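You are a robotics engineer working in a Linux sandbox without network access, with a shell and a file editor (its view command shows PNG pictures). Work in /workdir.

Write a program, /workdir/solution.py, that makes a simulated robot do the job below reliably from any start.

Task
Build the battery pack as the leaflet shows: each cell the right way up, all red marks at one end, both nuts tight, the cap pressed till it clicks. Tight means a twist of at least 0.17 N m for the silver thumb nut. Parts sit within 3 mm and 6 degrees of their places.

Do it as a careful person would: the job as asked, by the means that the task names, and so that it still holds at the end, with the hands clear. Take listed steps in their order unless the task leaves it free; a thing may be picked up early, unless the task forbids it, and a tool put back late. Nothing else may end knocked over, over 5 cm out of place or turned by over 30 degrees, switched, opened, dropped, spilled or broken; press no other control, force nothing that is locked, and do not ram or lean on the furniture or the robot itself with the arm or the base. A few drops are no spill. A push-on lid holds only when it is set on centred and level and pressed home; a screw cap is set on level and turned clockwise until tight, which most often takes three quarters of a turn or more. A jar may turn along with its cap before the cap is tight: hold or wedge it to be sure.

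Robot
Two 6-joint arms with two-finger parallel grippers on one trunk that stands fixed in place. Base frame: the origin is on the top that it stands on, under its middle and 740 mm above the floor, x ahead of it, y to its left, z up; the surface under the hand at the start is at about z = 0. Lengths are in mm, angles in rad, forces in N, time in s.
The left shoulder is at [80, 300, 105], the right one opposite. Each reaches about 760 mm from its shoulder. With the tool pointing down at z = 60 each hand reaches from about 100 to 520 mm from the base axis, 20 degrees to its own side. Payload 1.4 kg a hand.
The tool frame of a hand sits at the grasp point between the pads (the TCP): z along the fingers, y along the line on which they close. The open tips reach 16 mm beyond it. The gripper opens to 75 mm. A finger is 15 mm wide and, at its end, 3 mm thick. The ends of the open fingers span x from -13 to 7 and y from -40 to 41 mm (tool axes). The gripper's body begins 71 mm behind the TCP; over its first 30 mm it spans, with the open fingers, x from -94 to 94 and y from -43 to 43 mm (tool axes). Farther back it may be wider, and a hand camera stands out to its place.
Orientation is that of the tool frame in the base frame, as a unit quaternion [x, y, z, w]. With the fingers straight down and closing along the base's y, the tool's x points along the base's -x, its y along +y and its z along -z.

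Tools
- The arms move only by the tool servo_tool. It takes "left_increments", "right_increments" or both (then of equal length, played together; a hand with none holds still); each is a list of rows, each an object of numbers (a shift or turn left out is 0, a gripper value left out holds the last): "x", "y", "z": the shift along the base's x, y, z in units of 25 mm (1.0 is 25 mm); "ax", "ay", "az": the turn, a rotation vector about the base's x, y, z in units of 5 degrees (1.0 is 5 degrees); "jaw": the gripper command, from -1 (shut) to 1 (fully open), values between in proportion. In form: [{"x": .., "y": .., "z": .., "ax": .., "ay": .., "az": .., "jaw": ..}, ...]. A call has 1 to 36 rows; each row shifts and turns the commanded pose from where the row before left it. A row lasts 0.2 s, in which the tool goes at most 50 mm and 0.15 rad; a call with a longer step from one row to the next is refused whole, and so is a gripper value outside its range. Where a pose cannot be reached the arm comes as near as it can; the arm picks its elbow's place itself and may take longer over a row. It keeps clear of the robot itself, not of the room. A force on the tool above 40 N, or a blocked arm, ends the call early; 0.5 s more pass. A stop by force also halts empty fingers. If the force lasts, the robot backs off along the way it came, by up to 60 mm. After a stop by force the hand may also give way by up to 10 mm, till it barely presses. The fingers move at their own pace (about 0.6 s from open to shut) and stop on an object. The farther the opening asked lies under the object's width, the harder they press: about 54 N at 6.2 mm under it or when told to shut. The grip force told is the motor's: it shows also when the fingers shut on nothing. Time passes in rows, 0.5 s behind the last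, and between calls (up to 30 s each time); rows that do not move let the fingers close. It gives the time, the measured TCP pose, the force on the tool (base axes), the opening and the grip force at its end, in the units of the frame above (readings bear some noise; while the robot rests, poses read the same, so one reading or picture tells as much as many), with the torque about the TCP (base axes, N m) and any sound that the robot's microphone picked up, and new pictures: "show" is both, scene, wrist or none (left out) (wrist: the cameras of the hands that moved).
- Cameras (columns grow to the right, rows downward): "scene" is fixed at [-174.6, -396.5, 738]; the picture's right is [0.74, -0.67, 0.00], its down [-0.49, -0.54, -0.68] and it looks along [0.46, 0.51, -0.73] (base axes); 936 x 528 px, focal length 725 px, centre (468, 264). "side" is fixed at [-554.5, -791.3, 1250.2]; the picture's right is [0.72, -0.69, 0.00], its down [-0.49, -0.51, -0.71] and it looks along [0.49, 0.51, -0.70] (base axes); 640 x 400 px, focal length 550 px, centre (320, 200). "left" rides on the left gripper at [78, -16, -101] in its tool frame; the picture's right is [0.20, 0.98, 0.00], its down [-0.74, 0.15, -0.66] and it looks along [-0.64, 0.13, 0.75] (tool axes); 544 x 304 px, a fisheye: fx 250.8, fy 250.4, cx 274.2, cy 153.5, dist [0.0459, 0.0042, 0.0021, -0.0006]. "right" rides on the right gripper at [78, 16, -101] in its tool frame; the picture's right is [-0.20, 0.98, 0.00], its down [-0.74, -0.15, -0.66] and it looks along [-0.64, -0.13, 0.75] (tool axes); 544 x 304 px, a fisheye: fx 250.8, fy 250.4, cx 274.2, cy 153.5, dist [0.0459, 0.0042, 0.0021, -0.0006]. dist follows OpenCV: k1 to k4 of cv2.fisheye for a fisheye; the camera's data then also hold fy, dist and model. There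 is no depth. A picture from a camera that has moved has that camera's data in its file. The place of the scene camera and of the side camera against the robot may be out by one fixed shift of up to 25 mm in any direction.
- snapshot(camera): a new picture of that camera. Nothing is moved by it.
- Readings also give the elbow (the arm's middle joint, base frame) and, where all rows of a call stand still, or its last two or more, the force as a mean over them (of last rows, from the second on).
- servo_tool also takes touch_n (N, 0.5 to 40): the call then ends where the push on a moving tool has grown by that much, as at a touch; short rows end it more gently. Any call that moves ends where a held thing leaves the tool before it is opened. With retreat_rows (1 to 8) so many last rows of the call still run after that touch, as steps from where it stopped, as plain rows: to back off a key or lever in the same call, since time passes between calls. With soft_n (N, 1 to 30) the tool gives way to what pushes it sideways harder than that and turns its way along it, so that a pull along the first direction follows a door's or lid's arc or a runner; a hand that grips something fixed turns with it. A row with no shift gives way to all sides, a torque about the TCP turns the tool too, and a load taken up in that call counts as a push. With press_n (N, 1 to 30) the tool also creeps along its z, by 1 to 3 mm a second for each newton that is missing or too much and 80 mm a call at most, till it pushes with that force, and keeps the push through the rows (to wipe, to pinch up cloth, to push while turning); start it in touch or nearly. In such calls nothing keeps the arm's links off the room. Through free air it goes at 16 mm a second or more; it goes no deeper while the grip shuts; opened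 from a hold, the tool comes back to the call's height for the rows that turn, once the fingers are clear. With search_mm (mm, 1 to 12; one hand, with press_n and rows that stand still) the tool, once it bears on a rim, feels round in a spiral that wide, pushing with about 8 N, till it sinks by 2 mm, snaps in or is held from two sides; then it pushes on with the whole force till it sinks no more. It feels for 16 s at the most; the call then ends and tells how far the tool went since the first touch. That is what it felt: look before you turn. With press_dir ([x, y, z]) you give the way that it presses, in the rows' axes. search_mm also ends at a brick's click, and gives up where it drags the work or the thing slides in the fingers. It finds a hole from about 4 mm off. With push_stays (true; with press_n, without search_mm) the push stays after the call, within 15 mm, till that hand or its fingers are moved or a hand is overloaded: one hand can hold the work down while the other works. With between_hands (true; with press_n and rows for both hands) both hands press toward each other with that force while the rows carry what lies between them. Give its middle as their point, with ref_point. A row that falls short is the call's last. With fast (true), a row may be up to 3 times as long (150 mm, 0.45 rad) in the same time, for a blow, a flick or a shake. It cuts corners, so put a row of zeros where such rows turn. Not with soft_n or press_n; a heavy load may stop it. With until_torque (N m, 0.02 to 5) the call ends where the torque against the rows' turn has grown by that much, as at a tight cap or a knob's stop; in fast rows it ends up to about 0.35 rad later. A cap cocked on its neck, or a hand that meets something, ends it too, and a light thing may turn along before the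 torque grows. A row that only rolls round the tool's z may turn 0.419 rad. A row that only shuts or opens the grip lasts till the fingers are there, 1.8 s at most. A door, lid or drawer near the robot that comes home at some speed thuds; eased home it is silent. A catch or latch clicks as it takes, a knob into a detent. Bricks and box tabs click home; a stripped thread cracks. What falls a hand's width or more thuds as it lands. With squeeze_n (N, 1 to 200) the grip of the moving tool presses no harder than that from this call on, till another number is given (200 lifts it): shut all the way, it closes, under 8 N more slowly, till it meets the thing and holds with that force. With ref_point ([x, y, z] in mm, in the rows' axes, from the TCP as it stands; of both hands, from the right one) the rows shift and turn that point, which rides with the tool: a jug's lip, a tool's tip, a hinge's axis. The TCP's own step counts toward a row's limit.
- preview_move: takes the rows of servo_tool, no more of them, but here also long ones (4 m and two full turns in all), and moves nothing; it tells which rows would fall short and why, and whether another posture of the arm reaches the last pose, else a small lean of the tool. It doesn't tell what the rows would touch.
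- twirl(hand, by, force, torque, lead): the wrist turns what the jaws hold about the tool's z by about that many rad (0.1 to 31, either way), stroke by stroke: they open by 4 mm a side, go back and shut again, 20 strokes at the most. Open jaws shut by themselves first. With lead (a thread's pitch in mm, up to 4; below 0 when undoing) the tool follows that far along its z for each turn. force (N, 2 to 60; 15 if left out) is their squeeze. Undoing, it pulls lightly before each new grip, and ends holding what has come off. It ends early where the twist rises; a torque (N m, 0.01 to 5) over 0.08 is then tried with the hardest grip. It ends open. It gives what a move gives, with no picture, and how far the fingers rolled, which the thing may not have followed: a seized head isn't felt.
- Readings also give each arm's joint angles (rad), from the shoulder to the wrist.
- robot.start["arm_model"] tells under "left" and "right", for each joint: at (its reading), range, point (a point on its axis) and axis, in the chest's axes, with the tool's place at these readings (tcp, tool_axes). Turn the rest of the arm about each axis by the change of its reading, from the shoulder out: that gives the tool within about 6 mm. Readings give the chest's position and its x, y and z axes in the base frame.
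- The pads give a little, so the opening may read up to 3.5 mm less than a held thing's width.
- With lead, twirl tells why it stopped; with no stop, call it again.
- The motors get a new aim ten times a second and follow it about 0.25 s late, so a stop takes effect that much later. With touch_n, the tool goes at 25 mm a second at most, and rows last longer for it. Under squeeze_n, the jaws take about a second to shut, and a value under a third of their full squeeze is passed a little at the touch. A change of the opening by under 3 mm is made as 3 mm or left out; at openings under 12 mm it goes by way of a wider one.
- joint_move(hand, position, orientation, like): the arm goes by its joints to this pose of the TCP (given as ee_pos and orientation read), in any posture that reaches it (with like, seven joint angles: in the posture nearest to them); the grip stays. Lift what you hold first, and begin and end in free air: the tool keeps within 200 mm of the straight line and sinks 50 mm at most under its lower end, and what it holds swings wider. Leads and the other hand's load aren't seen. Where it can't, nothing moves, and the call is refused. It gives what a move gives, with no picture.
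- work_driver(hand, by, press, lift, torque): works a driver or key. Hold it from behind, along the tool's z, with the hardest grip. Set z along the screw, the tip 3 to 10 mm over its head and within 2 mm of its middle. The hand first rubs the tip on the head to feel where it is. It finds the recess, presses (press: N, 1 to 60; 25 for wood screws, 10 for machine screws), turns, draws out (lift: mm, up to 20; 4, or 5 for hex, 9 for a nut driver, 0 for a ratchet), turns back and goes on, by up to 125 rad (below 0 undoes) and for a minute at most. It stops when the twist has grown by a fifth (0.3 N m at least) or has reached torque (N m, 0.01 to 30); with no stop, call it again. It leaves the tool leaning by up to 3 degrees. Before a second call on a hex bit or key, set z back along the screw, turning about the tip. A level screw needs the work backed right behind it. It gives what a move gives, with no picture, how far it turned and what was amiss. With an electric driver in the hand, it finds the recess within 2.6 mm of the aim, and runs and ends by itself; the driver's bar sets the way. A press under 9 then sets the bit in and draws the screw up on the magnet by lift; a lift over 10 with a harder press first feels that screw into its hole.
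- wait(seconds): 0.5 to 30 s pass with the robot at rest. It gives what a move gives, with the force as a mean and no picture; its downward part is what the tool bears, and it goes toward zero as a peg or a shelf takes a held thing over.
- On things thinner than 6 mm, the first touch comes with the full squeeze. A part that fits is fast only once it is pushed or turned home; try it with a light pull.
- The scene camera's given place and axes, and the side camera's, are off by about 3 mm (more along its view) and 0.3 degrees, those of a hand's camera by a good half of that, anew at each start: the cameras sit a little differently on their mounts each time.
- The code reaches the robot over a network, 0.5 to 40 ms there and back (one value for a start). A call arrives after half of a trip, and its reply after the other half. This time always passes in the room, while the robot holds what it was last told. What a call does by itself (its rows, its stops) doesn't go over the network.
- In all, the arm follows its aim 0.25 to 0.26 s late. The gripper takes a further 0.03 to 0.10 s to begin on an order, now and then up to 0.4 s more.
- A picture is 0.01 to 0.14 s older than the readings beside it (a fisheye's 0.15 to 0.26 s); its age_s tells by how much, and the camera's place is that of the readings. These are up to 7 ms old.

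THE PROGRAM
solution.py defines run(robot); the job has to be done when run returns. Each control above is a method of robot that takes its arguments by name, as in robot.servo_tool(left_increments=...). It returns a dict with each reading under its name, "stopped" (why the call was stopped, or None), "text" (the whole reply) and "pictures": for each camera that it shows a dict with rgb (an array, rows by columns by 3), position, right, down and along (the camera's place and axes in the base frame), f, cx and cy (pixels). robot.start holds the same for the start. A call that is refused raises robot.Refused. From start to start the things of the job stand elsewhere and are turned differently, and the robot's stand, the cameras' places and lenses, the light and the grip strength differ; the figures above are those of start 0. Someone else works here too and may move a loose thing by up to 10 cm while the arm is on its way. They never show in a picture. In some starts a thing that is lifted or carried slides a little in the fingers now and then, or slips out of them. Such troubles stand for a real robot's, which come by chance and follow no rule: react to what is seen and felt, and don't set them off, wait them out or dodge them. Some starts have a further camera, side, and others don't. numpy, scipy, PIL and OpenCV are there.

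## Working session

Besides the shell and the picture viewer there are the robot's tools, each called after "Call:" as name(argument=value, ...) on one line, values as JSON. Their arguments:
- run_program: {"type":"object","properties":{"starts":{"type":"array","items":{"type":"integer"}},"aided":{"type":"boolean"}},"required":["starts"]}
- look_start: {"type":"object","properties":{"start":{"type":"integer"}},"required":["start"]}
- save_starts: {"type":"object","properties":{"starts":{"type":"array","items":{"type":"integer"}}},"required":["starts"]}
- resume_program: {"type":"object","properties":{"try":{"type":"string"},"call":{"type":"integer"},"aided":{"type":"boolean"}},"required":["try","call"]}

Start 0 reads:
t: 0.0
left_ee_pos: [398.3, 297.2, 115.7]
left_orientation: [0.0, 1.0, -0.001, -0.009]
left_contact_force: [-0.6, 0.4, 0.1]
left_moment: [0.06, -0.01, 0.0]
left_gripper_width: 75.0
left_grip_force: 0.0
left_joint angles: [0.005, 0.449, 0.0, 1.312, 1.398, 1.569, 0.005]
left_elbow: [194.9, 298.9, 342.9]
right_ee_pos: [398.0, -297.4, 120.6]
right_orientation: [0.0, 1.0, 0.002, -0.014]
right_contact_force: [0.0, -0.2, 0.2]
right_moment: [-0.03, -0.02, 0.0]
right_gripper_width: 75.0
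right_grip_force: 0.0
right_joint angles: [0.005, 0.459, 0.0, 1.281, 1.429, 1.567, 0.007]
right_elbow: [197.0, -299.1, 342.0]
chest position: [0.0, -0.2, 105.2]
chest axes: [[1.0, 0.0, 0.0], [0.0, 1.0, 0.0], [0.0, 0.0, 1.0]]
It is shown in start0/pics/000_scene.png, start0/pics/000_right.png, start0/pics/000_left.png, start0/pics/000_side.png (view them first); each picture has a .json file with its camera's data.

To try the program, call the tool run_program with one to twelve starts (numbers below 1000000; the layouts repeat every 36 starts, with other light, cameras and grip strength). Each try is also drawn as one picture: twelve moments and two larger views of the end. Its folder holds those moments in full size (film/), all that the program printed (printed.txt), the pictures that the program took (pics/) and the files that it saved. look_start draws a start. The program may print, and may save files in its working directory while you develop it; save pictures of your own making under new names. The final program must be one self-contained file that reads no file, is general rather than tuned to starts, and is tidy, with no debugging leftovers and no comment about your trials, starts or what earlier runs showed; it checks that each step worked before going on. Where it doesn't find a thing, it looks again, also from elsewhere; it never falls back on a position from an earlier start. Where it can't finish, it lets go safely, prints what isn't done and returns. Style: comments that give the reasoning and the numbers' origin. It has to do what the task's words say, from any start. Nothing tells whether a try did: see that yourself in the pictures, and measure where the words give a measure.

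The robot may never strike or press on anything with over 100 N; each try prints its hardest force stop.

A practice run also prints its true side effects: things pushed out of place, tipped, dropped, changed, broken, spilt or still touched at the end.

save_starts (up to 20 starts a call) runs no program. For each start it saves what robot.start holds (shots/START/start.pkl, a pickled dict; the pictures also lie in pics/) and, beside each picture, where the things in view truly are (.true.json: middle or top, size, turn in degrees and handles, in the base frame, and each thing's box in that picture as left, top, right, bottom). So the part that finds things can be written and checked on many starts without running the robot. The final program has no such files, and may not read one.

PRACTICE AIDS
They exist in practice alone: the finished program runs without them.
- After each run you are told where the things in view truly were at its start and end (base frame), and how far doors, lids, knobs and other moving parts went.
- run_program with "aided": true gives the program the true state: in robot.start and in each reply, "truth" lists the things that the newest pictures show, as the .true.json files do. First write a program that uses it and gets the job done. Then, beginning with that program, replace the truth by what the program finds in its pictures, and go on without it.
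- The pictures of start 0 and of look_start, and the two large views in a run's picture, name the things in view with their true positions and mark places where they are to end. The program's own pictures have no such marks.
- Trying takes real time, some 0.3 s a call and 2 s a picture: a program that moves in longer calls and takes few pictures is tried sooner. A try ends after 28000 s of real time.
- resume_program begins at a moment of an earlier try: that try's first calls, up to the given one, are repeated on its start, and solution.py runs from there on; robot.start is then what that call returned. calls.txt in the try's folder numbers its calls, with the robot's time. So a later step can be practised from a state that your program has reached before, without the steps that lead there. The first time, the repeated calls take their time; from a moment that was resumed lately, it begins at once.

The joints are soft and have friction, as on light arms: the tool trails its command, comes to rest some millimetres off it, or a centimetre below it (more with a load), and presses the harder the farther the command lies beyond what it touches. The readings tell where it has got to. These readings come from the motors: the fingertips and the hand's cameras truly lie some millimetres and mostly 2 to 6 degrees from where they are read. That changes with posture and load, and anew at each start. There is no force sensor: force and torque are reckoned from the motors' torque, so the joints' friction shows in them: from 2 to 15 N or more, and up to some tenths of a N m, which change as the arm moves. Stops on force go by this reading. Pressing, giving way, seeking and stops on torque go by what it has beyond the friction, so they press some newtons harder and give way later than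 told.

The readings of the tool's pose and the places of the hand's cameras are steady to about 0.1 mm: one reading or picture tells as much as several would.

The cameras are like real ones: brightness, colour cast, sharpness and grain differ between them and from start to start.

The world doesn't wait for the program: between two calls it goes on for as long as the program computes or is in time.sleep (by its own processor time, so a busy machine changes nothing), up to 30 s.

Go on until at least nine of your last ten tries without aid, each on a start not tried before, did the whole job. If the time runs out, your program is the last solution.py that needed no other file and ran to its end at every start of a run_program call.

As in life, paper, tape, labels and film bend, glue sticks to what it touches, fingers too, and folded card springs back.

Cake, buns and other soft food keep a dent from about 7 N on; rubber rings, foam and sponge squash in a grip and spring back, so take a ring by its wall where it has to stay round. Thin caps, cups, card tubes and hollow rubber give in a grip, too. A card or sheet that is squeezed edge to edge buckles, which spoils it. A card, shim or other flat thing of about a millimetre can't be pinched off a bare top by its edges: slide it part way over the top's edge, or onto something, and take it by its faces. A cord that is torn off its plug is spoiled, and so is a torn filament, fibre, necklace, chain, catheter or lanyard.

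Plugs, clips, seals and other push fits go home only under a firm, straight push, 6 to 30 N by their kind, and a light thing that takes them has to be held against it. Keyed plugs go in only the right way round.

```bash
cd /workdir; ls -laR . | head -60; nproc; free -g; python3 -c "import cv2, numpy, scipy; print(cv2.__version__, numpy.__version__, scipy.__version__)"
```

```text
.:
total 16
drwxr-xr-x  4 agent agent 4096 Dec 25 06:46 .
drwxr-xr-x 22 root  root  4096 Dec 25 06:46 ..
drwxr-xr-x  2 agent agent 4096 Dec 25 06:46 pics
drwxr-xr-x  3 agent agent 4096 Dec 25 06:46 start0

./pics:
total 8
drwxr-xr-x 2 agent agent 4096 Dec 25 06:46 .
drwxr-xr-x 4 agent agent 4096 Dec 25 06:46 ..

./start0:
total 12
drwxr-xr-x 3 agent agent 4096 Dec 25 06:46 .
drwxr-xr-x 4 agent agent 4096 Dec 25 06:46 ..
drwxr-xr-x 2 agent agent 4096 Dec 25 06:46 pics

./start0/pics:
total 1776
drwxr-xr-x 2 agent agent   4096 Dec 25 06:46 .
drwxr-xr-x 3 agent agent   4096 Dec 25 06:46 ..
-rw-r--r-- 1 agent agent    270 Jan  1  1970 000_left.json
-rw-r--r-- 1 agent agent 241029 Jan  1  1970 000_left.png
-rw-r--r-- 1 agent agent    274 Jan  1  1970 000_right.json
-rw-r--r-- 1 agent agent 213373 Jan  1  1970 000_right.png
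-rw-r--r-- 1 agent agent    196 Jan  1  1970 000_scene.json
-rw-r--r-- 1 agent agent 869698 Jan  1  1970 000_scene.png
-rw-r--r-- 1 agent agent    196 Jan  1  1970 000_side.json
-rw-r--r-- 1 agent agent 461636 Jan  1  1970 000_side.png
2
               total        used        free      shared  buff/cache   available
Mem:               3           0           3           0           0           3
Swap:              0           0           0
4.12.0 2.3.5 1.16.1
```

View /workdir/start0/pics/000_scene.png

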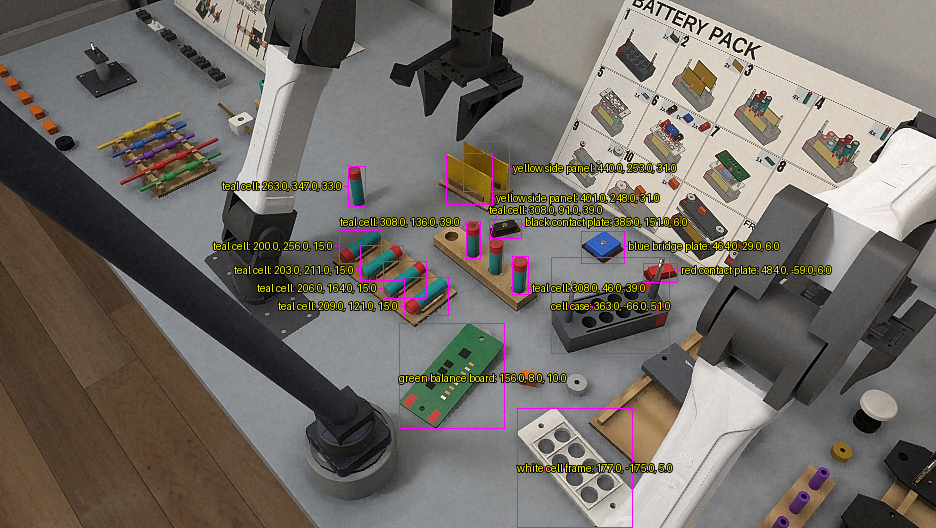

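View /workdir/start0/pics/000_right.png

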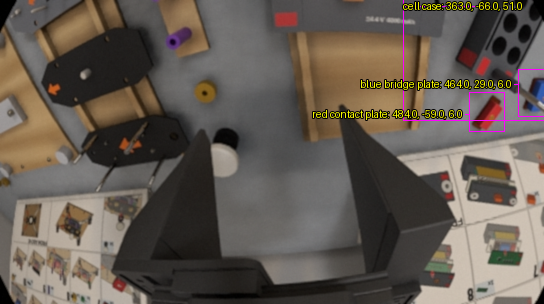

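View /workdir/start0/pics/000_left.png

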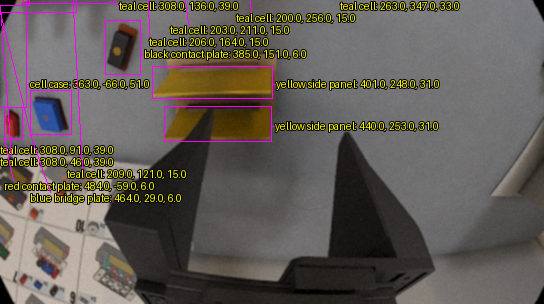

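View /workdir/start0/pics/000_side.png

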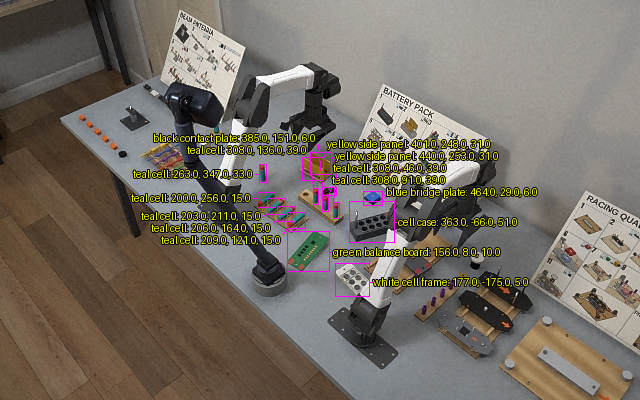

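Call:
save_starts(starts=[0,1,2,3,4,5,6,7,8,9,10,11,12,13,14,15,16,17])

```text
shots/0: start.pkl, pics/000_scene.true.json, pics/000_right.true.json, pics/000_left.true.json, pics/000_side.true.json
shots/1: start.pkl, pics/000_scene.true.json, pics/000_right.true.json, pics/000_left.true.json, pics/000_side.true.json
shots/2: start.pkl, pics/000_scene.true.json, pics/000_right.true.json, pics/000_left.true.json, pics/000_side.true.json
shots/3: start.pkl, pics/000_scene.true.json, pics/000_right.true.json, pics/000_left.true.json, pics/000_side.true.json
shots/4: start.pkl, pics/000_scene.true.json, pics/000_right.true.json, pics/000_left.true.json, pics/000_side.true.json
shots/5: start.pkl, pics/000_scene.true.json, pics/000_right.true.json, pics/000_left.true.json, pics/000_side.true.json
shots/6: start.pkl, pics/000_scene.true.json, pics/000_right.true.json, pics/000_left.true.json, pics/000_side.true.json
shots/7: start.pkl, pics/000_scene.true.json, pics/000_right.true.json, pics/000_left.true.json, pics/000_side.true.json
shots/8: start.pkl, pics/000_scene.true.json, pics/000_right.true.json, pics/000_left.true.json, pics/000_side.true.json
shots/9: start.pkl, pics/000_scene.true.json, pics/000_right.true.json, pics/000_left.true.json, pics/000_side.true.json
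shots/10: start.pkl, pics/000_scene.true.json, pics/000_right.true.json, pics/000_left.true.json, pics/000_side.true.json
shots/11: start.pkl, pics/000_scene.true.json, pics/000_right.true.json, pics/000_left.true.json, pics/000_side.true.json
shots/12: start.pkl, pics/000_scene.true.json, pics/000_right.true.json, pics/000_left.true.json, pics/000_side.true.json
shots/13: start.pkl, pics/000_scene.true.json, pics/000_right.true.json, pics/000_left.true.json, pics/000_side.true.json
shots/14: start.pkl, pics/000_scene.true.json, pics/000_right.true.json, pics/000_left.true.json, pics/000_side.true.json
shots/15: start.pkl, pics/000_scene.true.json, pics/000_right.true.json, pics/000_left.true.json, pics/000_side.true.json
shots/16: start.pkl, pics/000_scene.true.json, pics/000_right.true.json, pics/000_left.true.json, pics/000_side.true.json
shots/17: start.pkl, pics/000_scene.true.json, pics/000_right.true.json, pics/000_left.true.json, pics/000_side.true.json
```

```bash
cd /workdir; cat start0/pics/*.json; ls -R shots | head -40
```

```text
{"position": [322.1, 280.8, 218.0], "right": [-0.2023, 0.9793, 0.0025], "down": [0.7504, 0.1534, 0.6429], "along": [0.6293, 0.132, -0.7659], "f": 250.8, "cx": 274.2, "cy": 153.5, "fy": 250.4, "dist": [0.0459, 0.0042, 0.0021, -0.0006], "model": "fisheye", "age_s": 0.228}{"position": [323.5, -282.5, 222.8], "right": [0.2044, 0.9789, -0.0019], "down": [0.7562, -0.1567, 0.6352], "along": [0.6214, -0.1313, -0.7723], "f": 250.8, "cx": 274.2, "cy": 153.5, "fy": 250.4, "dist": [0.0459, 0.0042, 0.0021, -0.0006], "model": "fisheye", "age_s": 0.209}{"position": [-174.6, -396.5, 738.0], "right": [0.7397, -0.6729, 0.0], "down": [-0.4906, -0.5392, -0.6845], "along": [0.4607, 0.5064, -0.729], "f": 725.3, "cx": 468.0, "cy": 264.0, "age_s": 0.023}{"position":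 [-554.5, -791.3, 1250.2], "right": [0.7195, -0.6945, 0.0], "down": [-0.4882, -0.5058, -0.7112], "along": [0.494, 0.5117, -0.703], "f": 549.5, "cx": 320.0, "cy": 200.0, "age_s": 0.037}shots:
0
1
10
11
12
13
14
15
16
17
2
3
4
5
6
7
8
9

shots/0:
pics
start.pkl

shots/0/pics:
000_left.json
000_left.png
000_left.true.json
000_right.json
000_right.png
000_right.true.json
000_scene.json
000_scene.png
000_scene.true.json
000_side.json
000_side.png
000_side.true.json

shots/1:
pics
```

```bash
cd /workdir; python3 -c "
import json
for c in ['scene','right','left','side']:
    d=json.load(open('shots/0/pics/000_%s.true.json'%c))
    print(c, type(d))
    if c in('scene',):
        print(json.dumps(d)[:6000])
    else:
        print([ (t['name']) for t in (d if isinstance(d,list) else d.get('things',[]))])
"
python3 -c "
import pickle
d=pickle.load(open('/workdir/shots/0/start.pkl','rb'))
for k,v in d.items():
    if k=='pictures':
        for c,p in v.items(): print(c,{a:(b.shape if hasattr(b,'shape') else b) for a,b in p.items()})
    else: print(k,v)
"
```

```text
scene <class 'dict'>
{"time_s": 0.0, "things": [{"name": "cell case", "centre": [363.0, -66.0, 51.0], "size": [140.0, 58.0, 102.0], "yaw": 156.0, "tilt": 0, "foot_top_z": [0.0, 103.0], "box": [551, 257, 669, 353]}, {"name": "teal cell", "centre": [263.0, 347.0, 33.0], "size": [18.0, 18.0, 65.0], "yaw": 28.0, "tilt": 0, "foot_top_z": [0.0, 65.0], "box": [348, 166, 365, 206]}, {"name": "teal cell", "centre": [308.0, 136.0, 39.0], "size": [18.0, 18.0, 65.0], "yaw": -90.0, "tilt": 0, "foot_top_z": [6.0, 71.0], "box": [466, 221, 480, 258]}, {"name": "teal cell", "centre": [200.0, 256.0, 15.0], "size": [18.0, 18.0, 65.0], "yaw": -86.0, "tilt": 90, "foot_top_z": [5.0, 25.0], "box": [339, 230, 381, 263]}, {"name": "teal cell",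 "centre": [203.0, 211.0, 15.0], "size": [18.0, 18.0, 65.0], "yaw": -86.0, "tilt": 90, "foot_top_z": [5.0, 25.0], "box": [360, 245, 403, 280]}, {"name": "teal cell", "centre": [308.0, 91.0, 39.0], "size": [18.0, 18.0, 65.0], "yaw": -90.0, "tilt": 0, "foot_top_z": [6.0, 71.0], "box": [489, 238, 503, 275]}, {"name": "teal cell", "centre": [308.0, 46.0, 39.0], "size": [18.0, 18.0, 65.0], "yaw": -90.0, "tilt": 0, "foot_top_z": [6.0, 71.0], "box": [512, 256, 528, 294]}, {"name": "teal cell", "centre": [206.0, 164.0, 15.0], "size": [18.0, 18.0, 65.0], "yaw": -86.0, "tilt": 90, "foot_top_z": [5.0, 25.0], "box": [383, 261, 426, 298]}, {"name": "teal cell", "centre": [209.0, 121.0, 15.0], "size": [18.0, 18.0, 65.0], "yaw": -86.0, "tilt": 90, "foot_top_z": [5.0, 25.0], "box": [404, 277, 448, 315]}, {"name": "yellow side panel", "centre": [401.0, 248.0, 31.0], "size": [90.0, 2.0, 50.0], "yaw": -83.0, "tilt": 2, "foot_top_z": [6.0, 56.0], "box": [446, 153, 492, 204]}, {"name": "yellow side panel", "centre": [440.0, 253.0, 31.0], "size": [90.0, 2.0, 50.0], "yaw": -83.0, "tilt": 2, "foot_top_z": [6.0, 56.0], "box": [463, 141, 509, 191]}, {"name": "white cell frame", "centre": [177.0, -175.0, 5.0], "size": [140.0, 58.0, 10.0], "yaw": -97.0, "tilt": 0, "foot_top_z": [0.0, 11.0], "box": [517, 408, 632, 527]}, {"name": "red contact plate", "centre": [484.0, -59.0, 6.0], "size": [20.0, 45.0, 12.0], "yaw": -120.0, "tilt": 0, "foot_top_z": [0.0, 12.0], "box": [643, 263, 677, 282]}, {"name": "blue bridge plate", "centre": [464.0, 29.0, 6.0], "size": [44.0, 45.0, 12.0], "yaw": 177.0, "tilt": 0, "foot_top_z": [0.0, 12.0], "box": [581, 231, 624, 263]}, {"name": "black contact plate", "centre": [385.0, 151.0, 6.0], "size": [20.0, 45.0, 12.0], "yaw": 66.0, "tilt": 0, "foot_top_z": [0.0, 12.0], "box":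 [489, 219, 521, 238]}, {"name": "green balance board", "centre": [156.0, 8.0, 10.0], "size": [140.0, 58.0, 5.0], "yaw": 11.0, "tilt": 6, "foot_top_z": [0.0, 19.0], "box": [399, 323, 504, 428]}]}
right <class 'dict'>
['cell case', 'teal cell', 'teal cell', 'teal cell', 'teal cell', 'teal cell', 'teal cell', 'teal cell', 'teal cell', 'yellow side panel', 'yellow side panel', 'white cell frame', 'red contact plate', 'blue bridge plate', 'black contact plate', 'green balance board']
left <class 'dict'>
['cell case', 'teal cell', 'teal cell', 'teal cell', 'teal cell', 'teal cell', 'teal cell', 'teal cell', 'teal cell', 'yellow side panel', 'yellow side panel', 'white cell frame', 'red contact plate', 'blue bridge plate', 'black contact plate', 'green balance board']
side <class 'dict'>
['cell case', 'teal cell', 'teal cell', 'teal cell', 'teal cell', 'teal cell', 'teal cell', 'teal cell', 'teal cell', 'yellow side panel', 'yellow side panel', 'white cell frame', 'red contact plate', 'blue bridge plate', 'black contact plate', 'green balance board']
stopped None
text t: 0.0
left_ee_pos: [398.3, 297.2, 115.7]
left_orientation: [0.0, 1.0, -0.001, -0.009]
left_contact_force: [-0.6, 0.4, 0.1]
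left_moment: [0.06, -0.01, 0.0]
left_gripper_width: 75.0
left_grip_force: 0.0
left_joint angles: [0.005, 0.449, 0.0, 1.312, 1.398, 1.569, 0.005]
left_elbow: [194.9, 298.9, 342.9]
right_ee_pos: [398.0, -297.4, 120.6]
right_orientation: [0.0, 1.0, 0.002, -0.014]
right_contact_force: [0.0, -0.2, 0.2]
right_moment: [-0.03, -0.02, 0.0]
right_gripper_width: 75.0
right_grip_force: 0.0
right_joint angles: [0.005, 0.459, 0.0, 1.281, 1.429, 1.567, 0.007]
right_elbow: [197.0, -299.1, 342.0]
chest position: [0.0, -0.2, 105.2]
chest axes: [[1.0, 0.0, 0.0], [0.0, 1.0, 0.0], [0.0, 0.0, 1.0]]
t 0.0
left_ee_pos [398.3, 297.2, 115.7]
left_orientation [0.0, 1.0, -0.001, -0.009]
left_contact_force [-0.6, 0.4, 0.1]
left_moment [0.06, -0.01, 0.0]
left_gripper_width 75.0
left_grip_force 0.0
left_joint angles [0.005, 0.449, 0.0, 1.312, 1.398, 1.569, 0.005]
left_elbow [194.9, 298.9, 342.9]
right_ee_pos [398.0, -297.4, 120.6]
right_orientation [0.0, 1.0, 0.002, -0.014]
right_contact_force [0.0, -0.2, 0.2]
right_moment [-0.03, -0.02, 0.0]
right_gripper_width 75.0
right_grip_force 0.0
right_joint angles [0.005, 0.459, 0.0, 1.281, 1.429, 1.567, 0.007]
right_elbow [197.0, -299.1, 342.0]
chest position [0.0, -0.2, 105.2]
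chest axes [[1.0, 0.0, 0.0], [0.0, 1.0, 0.0], [0.0, 0.0, 1.0]]
scene {'position': (3,), 'right': (3,), 'down': (3,), 'along': (3,), 'f': 725.3, 'cx': 468.0, 'cy': 264.0, 'age_s': 0.023, 'rgb': (528, 936, 3)}
right {'position': (3,), 'right': (3,), 'down': (3,), 'along': (3,), 'f': 250.8, 'cx': 274.2, 'cy': 153.5, 'fy': 250.4, 'dist': (4,), 'model': 'fisheye', 'age_s': 0.209, 'rgb': (304, 544, 3)}
left {'position': (3,), 'right': (3,), 'down': (3,), 'along': (3,), 'f': 250.8, 'cx': 274.2, 'cy': 153.5, 'fy': 250.4, 'dist': (4,), 'model': 'fisheye', 'age_s': 0.228, 'rgb': (304, 544, 3)}
side {'position': (3,), 'right': (3,), 'down': (3,), 'along': (3,), 'f': 549.5, 'cx': 320.0, 'cy': 200.0, 'age_s': 0.037, 'rgb': (400, 640, 3)}
arm_model {'left': {'at': [0.00593, 0.44925, 0.0, 1.31249, 1.39818, 1.56818, 0.00593], 'range': [[-2.58309, 3.01942], [-1.53589, 2.05949], [0.0, 0.0], [0.03491, 3.05433], [-1.53589, 1.53589], [0.03491, 3.10669], [-2.05949, 2.05949]], 'point': [[60.0, 300.0, -40.9], [80.0, 299.9, 0.0], [80.0, 299.9, 0.0], [194.6, 299.2, 237.8], [446.6, 297.7, 250.3], [484.7, 297.5, 175.5], [444.6, 297.6, 141.0]], 'axis': [[0.0, 0.0, -1.0], [0.0059, 1.0, 0.0], [0.0, 0.0, 0.0], [0.0059, 1.0, 0.0], [0.0059, 1.0, 0.0], [0.9998, -0.0059, -0.0183], [0.0183, 0.0025, 0.9998]], 'slides': [False, False, False, False, False, False, False], 'tcp': [398.2, 297.3, 10.8], 'tool_axes': [[-0.9998, 0.0, 0.0183], [-0.0001, 1.0, -0.0025], [-0.0183, -0.0025, -0.9998]]}, 'right': {'at': [0.00541, 0.45972, 0.0, 1.28037, 1.42925, 1.568, 0.00628], 'range': [[-2.58309, 3.01942], [-1.53589, 2.05949], [0.0, 0.0], [0.03491, 3.05433], [-1.53589, 1.53589], [0.03491, 3.10669], [-2.05949, 2.05949]], 'point': [[60.0, -300.0, -40.9], [80.0, -299.9, 0.0], [80.0, -299.9, 0.0], [197.1, -299.2, 236.6], [448.7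, -297.9, 254.5], [486.2, -297.7, 179.4], [445.7, -297.8, 145.2]], 'axis': [[0.0, 0.0, 1.0], [-0.0054, 1.0, 0.0], [0.0, 0.0, 0.0], [-0.0054, 1.0, 0.0], [-0.0054, 1.0, 0.0], [-0.9996, -0.0054, 0.0278], [-0.0278, 0.0027, -0.9996]], 'slides': [False, False, False, False, False, False, False], 'tcp': [398.1, -297.4, 15.5], 'tool_axes': [[-0.9996, 0.0009, 0.0278], [0.0009, 1.0, 0.0027], [-0.0278, 0.0027, -0.9996]]}}
```

Call:
save_starts(starts=[18,19,20,21,22,23,24,25,26,27,28,29,30,31,32,33,34,35])

```text
shots/18: start.pkl, pics/000_scene.true.json, pics/000_right.true.json, pics/000_left.true.json, pics/000_side.true.json
shots/19: start.pkl, pics/000_scene.true.json, pics/000_right.true.json, pics/000_left.true.json, pics/000_side.true.json
shots/20: start.pkl, pics/000_scene.true.json, pics/000_right.true.json, pics/000_left.true.json, pics/000_side.true.json
shots/21: start.pkl, pics/000_scene.true.json, pics/000_right.true.json, pics/000_left.true.json, pics/000_side.true.json
shots/22: start.pkl, pics/000_scene.true.json, pics/000_right.true.json, pics/000_left.true.json, pics/000_side.true.json
shots/23: start.pkl, pics/000_scene.true.json, pics/000_right.true.json, pics/000_left.true.json, pics/000_side.true.json
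shots/24: start.pkl, pics/000_scene.true.json, pics/000_right.true.json, pics/000_left.true.json, pics/000_side.true.json
shots/25: start.pkl, pics/000_scene.true.json, pics/000_right.true.json, pics/000_left.true.json, pics/000_side.true.json
shots/26: start.pkl, pics/000_scene.true.json, pics/000_right.true.json, pics/000_left.true.json, pics/000_side.true.json
shots/27: start.pkl, pics/000_scene.true.json, pics/000_right.true.json, pics/000_left.true.json, pics/000_side.true.json
shots/28: start.pkl, pics/000_scene.true.json, pics/000_right.true.json, pics/000_left.true.json, pics/000_side.true.json
shots/29: start.pkl, pics/000_scene.true.json, pics/000_right.true.json, pics/000_left.true.json, pics/000_side.true.json
shots/30: start.pkl, pics/000_scene.true.json, pics/000_right.true.json, pics/000_left.true.json, pics/000_side.true.json
shots/31: start.pkl, pics/000_scene.true.json, pics/000_right.true.json, pics/000_left.true.json, pics/000_side.true.json
shots/32: start.pkl, pics/000_scene.true.json, pics/000_right.true.json, pics/000_left.true.json, pics/000_side.true.json
shots/33: start.pkl, pics/000_scene.true.json, pics/000_right.true.json, pics/000_left.true.json, pics/000_side.true.json
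shots/34: start.pkl, pics/000_scene.true.json, pics/000_right.true.json, pics/000_left.true.json, pics/000_side.true.json
shots/35: start.pkl, pics/000_scene.true.json, pics/000_right.true.json, pics/000_left.true.json, pics/000_side.true.json
```

```bash
cd /workdir; mkdir -p v; cat > mont.py <<'E'
import sys, cv2, numpy as np
def mont(files, out, cols=2, scale=1.0, crop=None, labels=True):
    ims=[]
    for f in files:
        im=cv2.imread(f) if isinstance(f,str) else f
        if crop: im=im[crop[1]:crop[3],crop[0]:crop[2]]
        im=cv2.resize(im,None,fx=scale,fy=scale,interpolation=cv2.INTER_CUBIC if scale>1 else cv2.INTER_AREA)
        if labels and isinstance(f,str): cv2.putText(im,'/'.join(f.split('/')[-3:]).replace('/pics',''),(3,12),0,0.42,(0,255,255),1)
        ims.append(im)
    h=max(i.shape[0] for i in ims); w=max(i.shape[1] for i in ims)
    rows=(len(ims)+cols-1)//cols
    M=np.zeros((rows*h,cols*w,3),np.uint8)
    for k,i in enumerate(ims): M[k//cols*h:k//cols*h+i.shape[0],k%cols*w:k%cols*w+i.shape[1]]=i
    cv2.imwrite(out,M)
if __name__=='__main__':
    out,cols,scale=sys.argv[1],int(sys.argv[2]),float(sys.argv[3])
    fs=sys.argv[4:]; crop=None
    if fs[0].startswith('crop='): crop=[int(x) for x in fs[0][5:].split(',')]; fs=fs[1:]
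    mont(fs,out,cols,scale,crop)
E
python3 mont.py v/a.png 1 3.5 crop=540,0,936,300 shots/0/pics/000_scene.png
python3 mont.py v/b.png 2 1 shots/{1,2,3,4,5,6}/pics/000_scene.png
```

```text
(no output)
```

View /workdir/v/a.png

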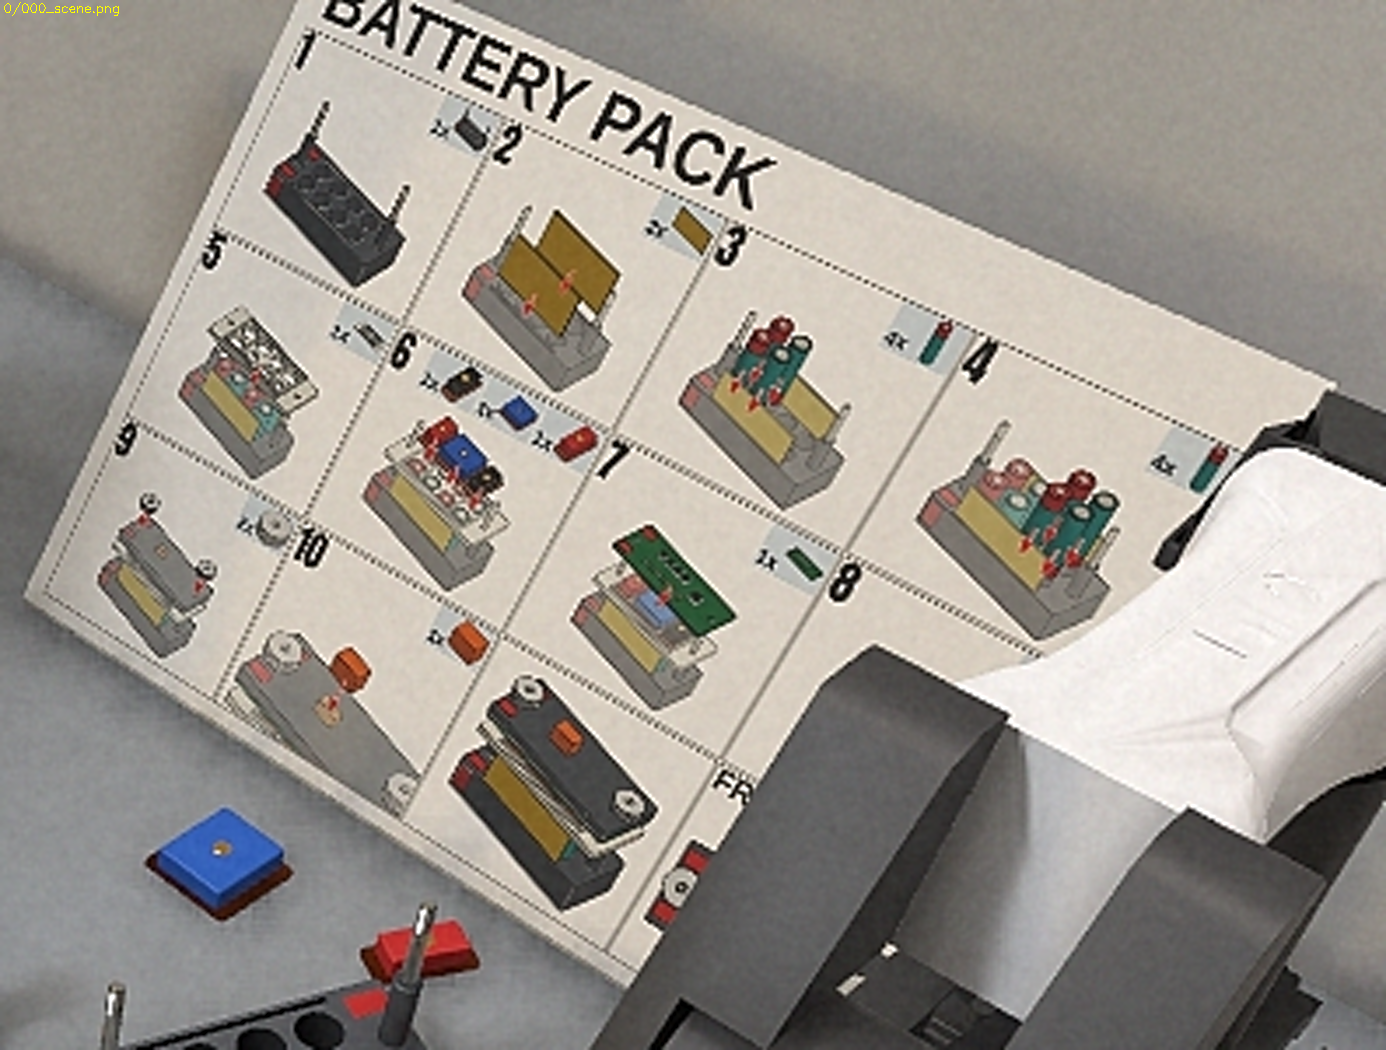

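View /workdir/v/b.png

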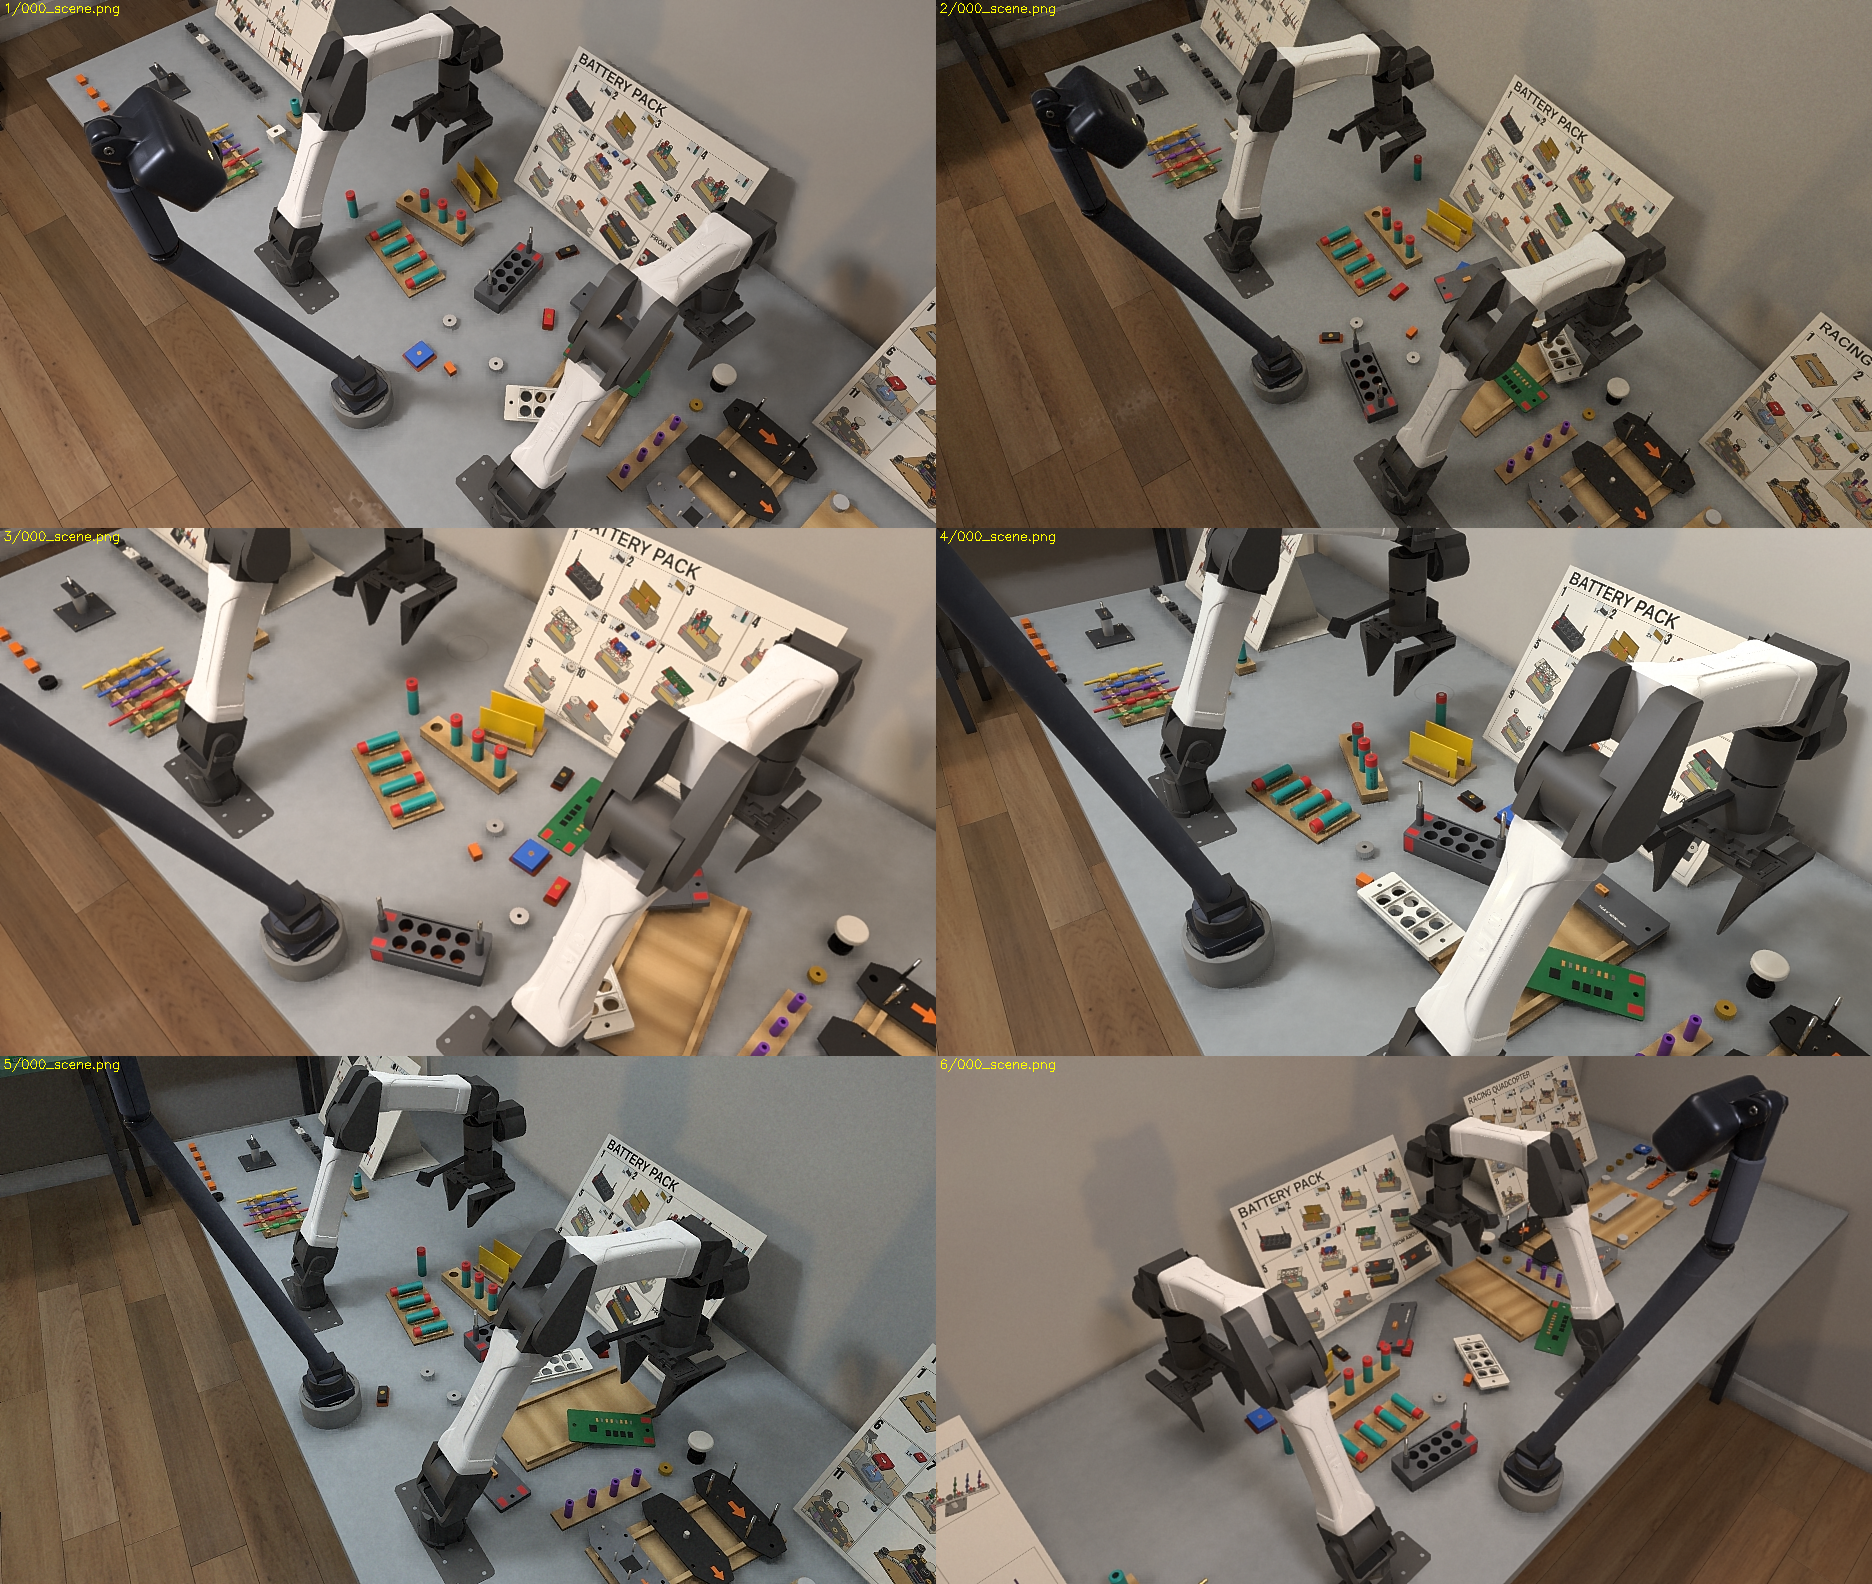

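```bash
cd /workdir; cat > lay.py <<'E'
import json,glob,pickle,numpy as np
for s in range(36):
    T={}
    for f in glob.glob(f'shots/{s}/pics/*.true.json'):
        for t in json.load(open(f))['things']:
            T[(t['name'],tuple(t['centre']))]=t
    d=pickle.load(open(f'shots/{s}/start.pkl','rb'))
    o=[]
    for (n,c),t in sorted(T.items()):
        if n in('teal cell','yellow side panel'): continue
        o.append('%s %d,%d,%d y%d t%d'%(n.split()[0][:3],*c,t['yaw'],t['tilt']))
    print(s,len(T),'S' if 'side' in d['pictures'] else '-',np.round(d['pictures']['scene']['position']).astype(int),'|'.join(o))
print(set(n for n,c in T))
E
python3 lay.py
python3 mont.py v/b.png 4 0.5 shots/{7,8,9,10,11,12,13,14,15,16,17,18,19,20,21,22}/pics/000_scene.png
```

```text
0 16 S [-175 -396  738] bla 385,151,6 y66 t0|blu 464,29,6 y177 t0|cel 363,-66,51 y156 t0|gre 156,8,10 y11 t6|red 484,-59,6 y-120 t0|whi 177,-175,5 y-97 t0
1 16 S [-230 -529 1092] bla 480,-4,6 y71 t0|blu 124,6,6 y-178 t0|cel 349,21,51 y-170 t0|gre 350,-221,18 y-77 t0|red 346,-87,6 y131 t0|whi 221,-210,16 y-47 t14
2 16 S [-191 -674 1146] bla 120,26,6 y-122 t0|blu 427,6,6 y-65 t0|cel 125,-100,51 y79 t0|gre 342,-238,15 y89 t5|red 287,45,6 y102 t0|whi 449,-239,18 y71 t5
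3 16 S [-173 -443  809] bla 434,-47,6 y-78 t0|blu 295,-108,6 y5 t0|cel 103,-116,51 y-60 t0|gre 402,-110,3 y6 t0|red 280,-168,6 y-79 t0|whi 207,-282,17 y-125 t11
4 16 S [-148 -586  653] bla 407,73,6 y5 t0|blu 435,7,6 y-84 t0|cel 321,-10,51 y-65 t0|gre 303,-258,17 y133 t12|red 474,-77,6 y-173 t0|whi 200,-73,18 y-85 t2
5 16 S [-180 -858  882] bla 85,-16,6 y154 t0|blu 478,73,6 y56 t0|cel 340,15,51 y4 t0|gre 379,-266,17 y153 t15|red 487,-91,6 y-22 t0|whi 378,-89,5 y170 t0
6 16 S [-361  657  950] bla 453,0,6 y-91 t0|blu 424,214,6 y175 t0|cel 145,66,51 y81 t0|gre 190,-348,12 y112 t8|red 369,-101,6 y-145 t0|whi 235,-162,18 y-27 t4
7 16 S [-216 -400  829] bla 48,146,6 y102 t0|blu 387,33,6 y-98 t0|cel 259,17,51 y-85 t0|gre 389,-200,17 y-173 t13|red 118,99,6 y0 t0|whi 111,-99,5 y77 t0
8 16 S [   4 -413  915] bla 477,624,6 y-112 t0|blu 133,371,6 y78 t0|cel 416,300,51 y161 t0|gre 269,292,16 y107 t2|red 164,252,6 y139 t0|whi 102,39,8 y96 t6
9 16 S [  79  -15 1035] bla 574,152,6 y-128 t0|blu 427,-91,6 y73 t0|cel 316,-82,51 y93 t0|gre 440,-196,11 y84 t7|red 410,-406,6 y-59 t0|whi 177,-193,13 y-41 t11
10 16 S [-143 -587 1145] bla 409,108,6 y76 t0|blu 399,-42,6 y-153 t0|cel 315,-10,51 y-90 t0|gre 349,-269,17 y-73 t11|red 172,13,6 y-10 t0|whi 164,-105,14 y-132 t7
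11 16 S [-117 -353  880] bla 406,-6,6 y-173 t0|blu 441,103,6 y-15 t0|cel 312,55,51 y-70 t0|gre 286,-115,18 y96 t0|red 313,171,6 y178 t0|whi 144,-90,8 y-176 t2
12 16 S [-496  688  911] bla 159,-56,6 y93 t0|blu 401,-34,6 y47 t0|cel 305,-148,51 y-72 t0|gre 406,-400,6 y174 t5|red 467,-114,6 y-57 t0|whi 299,-301,11 y170 t0
13 16 S [-178 -357  788] bla 172,94,6 y178 t0|blu 448,26,6 y173 t0|cel 346,85,51 y-75 t0|gre 367,-144,18 y-92 t0|red 182,-80,6 y148 t0|whi 136,123,11 y-93 t12
14 16 S [ -34 -466  855] bla 421,-105,6 y-95 t0|blu 447,-11,6 y-9 t0|cel 312,-9,51 y-89 t0|gre 284,-207,18 y-103 t0|red 120,42,6 y-22 t0|whi 158,-132,5 y-116 t0
15 16 S [-145 -588  723] bla 93,0,6 y32 t0|blu 416,253,6 y-153 t0|cel 359,12,51 y8 t0|gre 280,-311,18 y87 t0|red 281,-123,6 y110 t0|whi 137,-76,15 y93 t9
16 16 S [-188 -406  709] bla 396,118,6 y138 t0|blu 133,126,6 y-158 t0|cel 304,88,51 y-90 t0|gre 219,54,14 y93 t10|red 427,43,6 y128 t0|whi 188,-159,15 y44 t15
17 16 S [-20 397 815] bla 520,171,6 y-156 t0|blu 471,-104,6 y-83 t0|cel 348,-130,51 y-86 t0|gre 199,-152,17 y-65 t2|red 490,-39,6 y50 t0|whi 218,-363,20 y-40 t0
18 16 S [ -37 -588 1141] bla 185,116,6 y-142 t0|blu 449,25,6 y-105 t0|cel 346,-17,51 y-109 t0|gre 220,-220,15 y84 t15|red 467,-59,6 y-150 t0|whi 160,-4,5 y-34 t0
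19 16 S [ -68 -582  752] bla 140,86,6 y122 t0|blu 430,124,6 y6 t0|cel 118,-36,51 y100 t0|gre 344,9,3 y71 t0|gre 358,-151,23 y146 t15|whi 198,-204,19 y-57 t2
20 16 S [-181 -349  852] bla 195,316,6 y68 t0|blu 135,83,6 y-67 t0|cel 387,22,51 y32 t0|gre 244,-13,17 y-76 t2|red 127,-197,6 y174 t0|whi 332,-269,15 y161 t12
21 16 S [-117 -536  784] bla 380,17,6 y-78 t0|blu 456,-53,6 y162 t0|cel 331,-92,51 y-104 t0|gre 129,-76,3 y-14 t0|red 128,26,6 y34 t0|whi 302,-319,18 y-38 t12
22 16 S [-208  432  784] bla 325,286,6 y-100 t0|blu 498,8,6 y-97 t180|cel 136,4,51 y66 t0|gre 353,-349,6 y-176 t6|gre 195,-202,18 y137 t12|whi 421,-65,5 y60 t0
23 16 S [-249 -556 1085] bla 369,227,6 y-24 t0|blu 440,90,6 y-90 t0|cel 323,113,51 y-90 t0|gre 143,68,3 y63 t0|red 361,-30,6 y-92 t0|whi 182,-146,10 y178 t4
24 16 S [-283 -744  997] bla 428,8,6 y-125 t0|blu 153,-60,6 y0 t0|cel 306,36,51 y91 t0|gre 421,33,13 y122 t11|red 149,64,6 y45 t0|whi 193,-160,9 y179 t3
25 16 S [ -36 -334  893] bla 372,425,6 y85 t0|blu 485,76,6 y-82 t0|cel 297,80,51 y-87 t0|gre 434,46,11 y-149 t7|red 153,172,6 y-103 t0|whi 162,-128,13 y-143 t6
26 16 S [-157 -512  786] bla 146,-120,6 y-40 t0|blu 469,95,6 y15 t0|cel 300,-49,51 y91 t0|gre 379,-211,18 y-90 t0|red 392,-78,6 y62 t0|whi 205,-206,8 y73 t4
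27 16 S [ -66 -472  736] bla 130,181,6 y4 t0|blu 439,-42,6 y-104 t0|cel 321,-40,51 y-48 t0|gre 176,-44,3 y92 t0|red 447,50,6 y160 t0|whi 292,-206,20 y-48 t0
28 16 S [-172 -368  747] bla 349,417,6 y-172 t0|blu 83,35,6 y170 t0|cel 315,40,51 y-90 t0|gre 408,30,3 y-80 t0|red 498,5,6 y-5 t0|whi 171,-129,13 y-169 t6
29 16 S [-365 -613  968] bla 328,39,6 y-145 t0|blu 88,53,6 y121 t0|cel 248,-6,51 y-98 t0|gre 405,0,10 y103 t6|red 410,58,6 y-70 t0|whi 99,-133,17 y2 t9
30 16 S [-311 -768  919] bla 467,326,6 y82 t0|blu 207,-94,6 y-141 t0|cel 380,-20,51 y-169 t0|gre 255,-203,14 y21 t8|red 452,85,6 y134 t0|whi 202,-24,16 y38 t8
31 16 S [-449 -578  882] bla 148,69,6 y15 t0|blu 406,110,6 y23 t0|cel 301,54,51 y103 t0|gre 358,-121,18 y-87 t0|red 445,-5,6 y-44 t0|whi 148,-48,5 y-98 t0
32 16 S [-17 389 877] bla 556,151,6 y84 t0|blu 452,-155,6 y102 t0|cel 361,-114,51 y84 t0|gre 260,-384,13 y179 t19|red 287,-79,6 y26 t0|whi 205,-206,20 y127 t1
33 16 S [-58 330 872] bla 518,144,6 y13 t0|blu 427,-141,6 y-81 t0|cel 309,-130,51 y-90 t0|gre 412,-129,15 y-63 t0|red 465,-199,6 y161 t0|whi 347,-375,18 y95 t10
34 16 S [-216 -547 1045] bla 122,70,6 y113 t0|blu 113,-1,6 y-176 t0|cel 352,-38,51 y-97 t0|gre 268,-205,18 y-73 t0|red 437,-15,6 y158 t0|whi 119,-130,14 y3 t7
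35 16 S [-399  647  852] bla 340,251,6 y161 t0|blu 441,-74,6 y148 t0|cel 321,-86,51 y-91 t0|gre 231,-385,14 y-160 t11|red 277,-198,6 y157 t0|whi 148,-63,5 y-104 t0
{'blue bridge plate', 'white cell frame', 'teal cell', 'green balance board', 'black contact plate', 'cell case', 'yellow side panel', 'red contact plate'}
```

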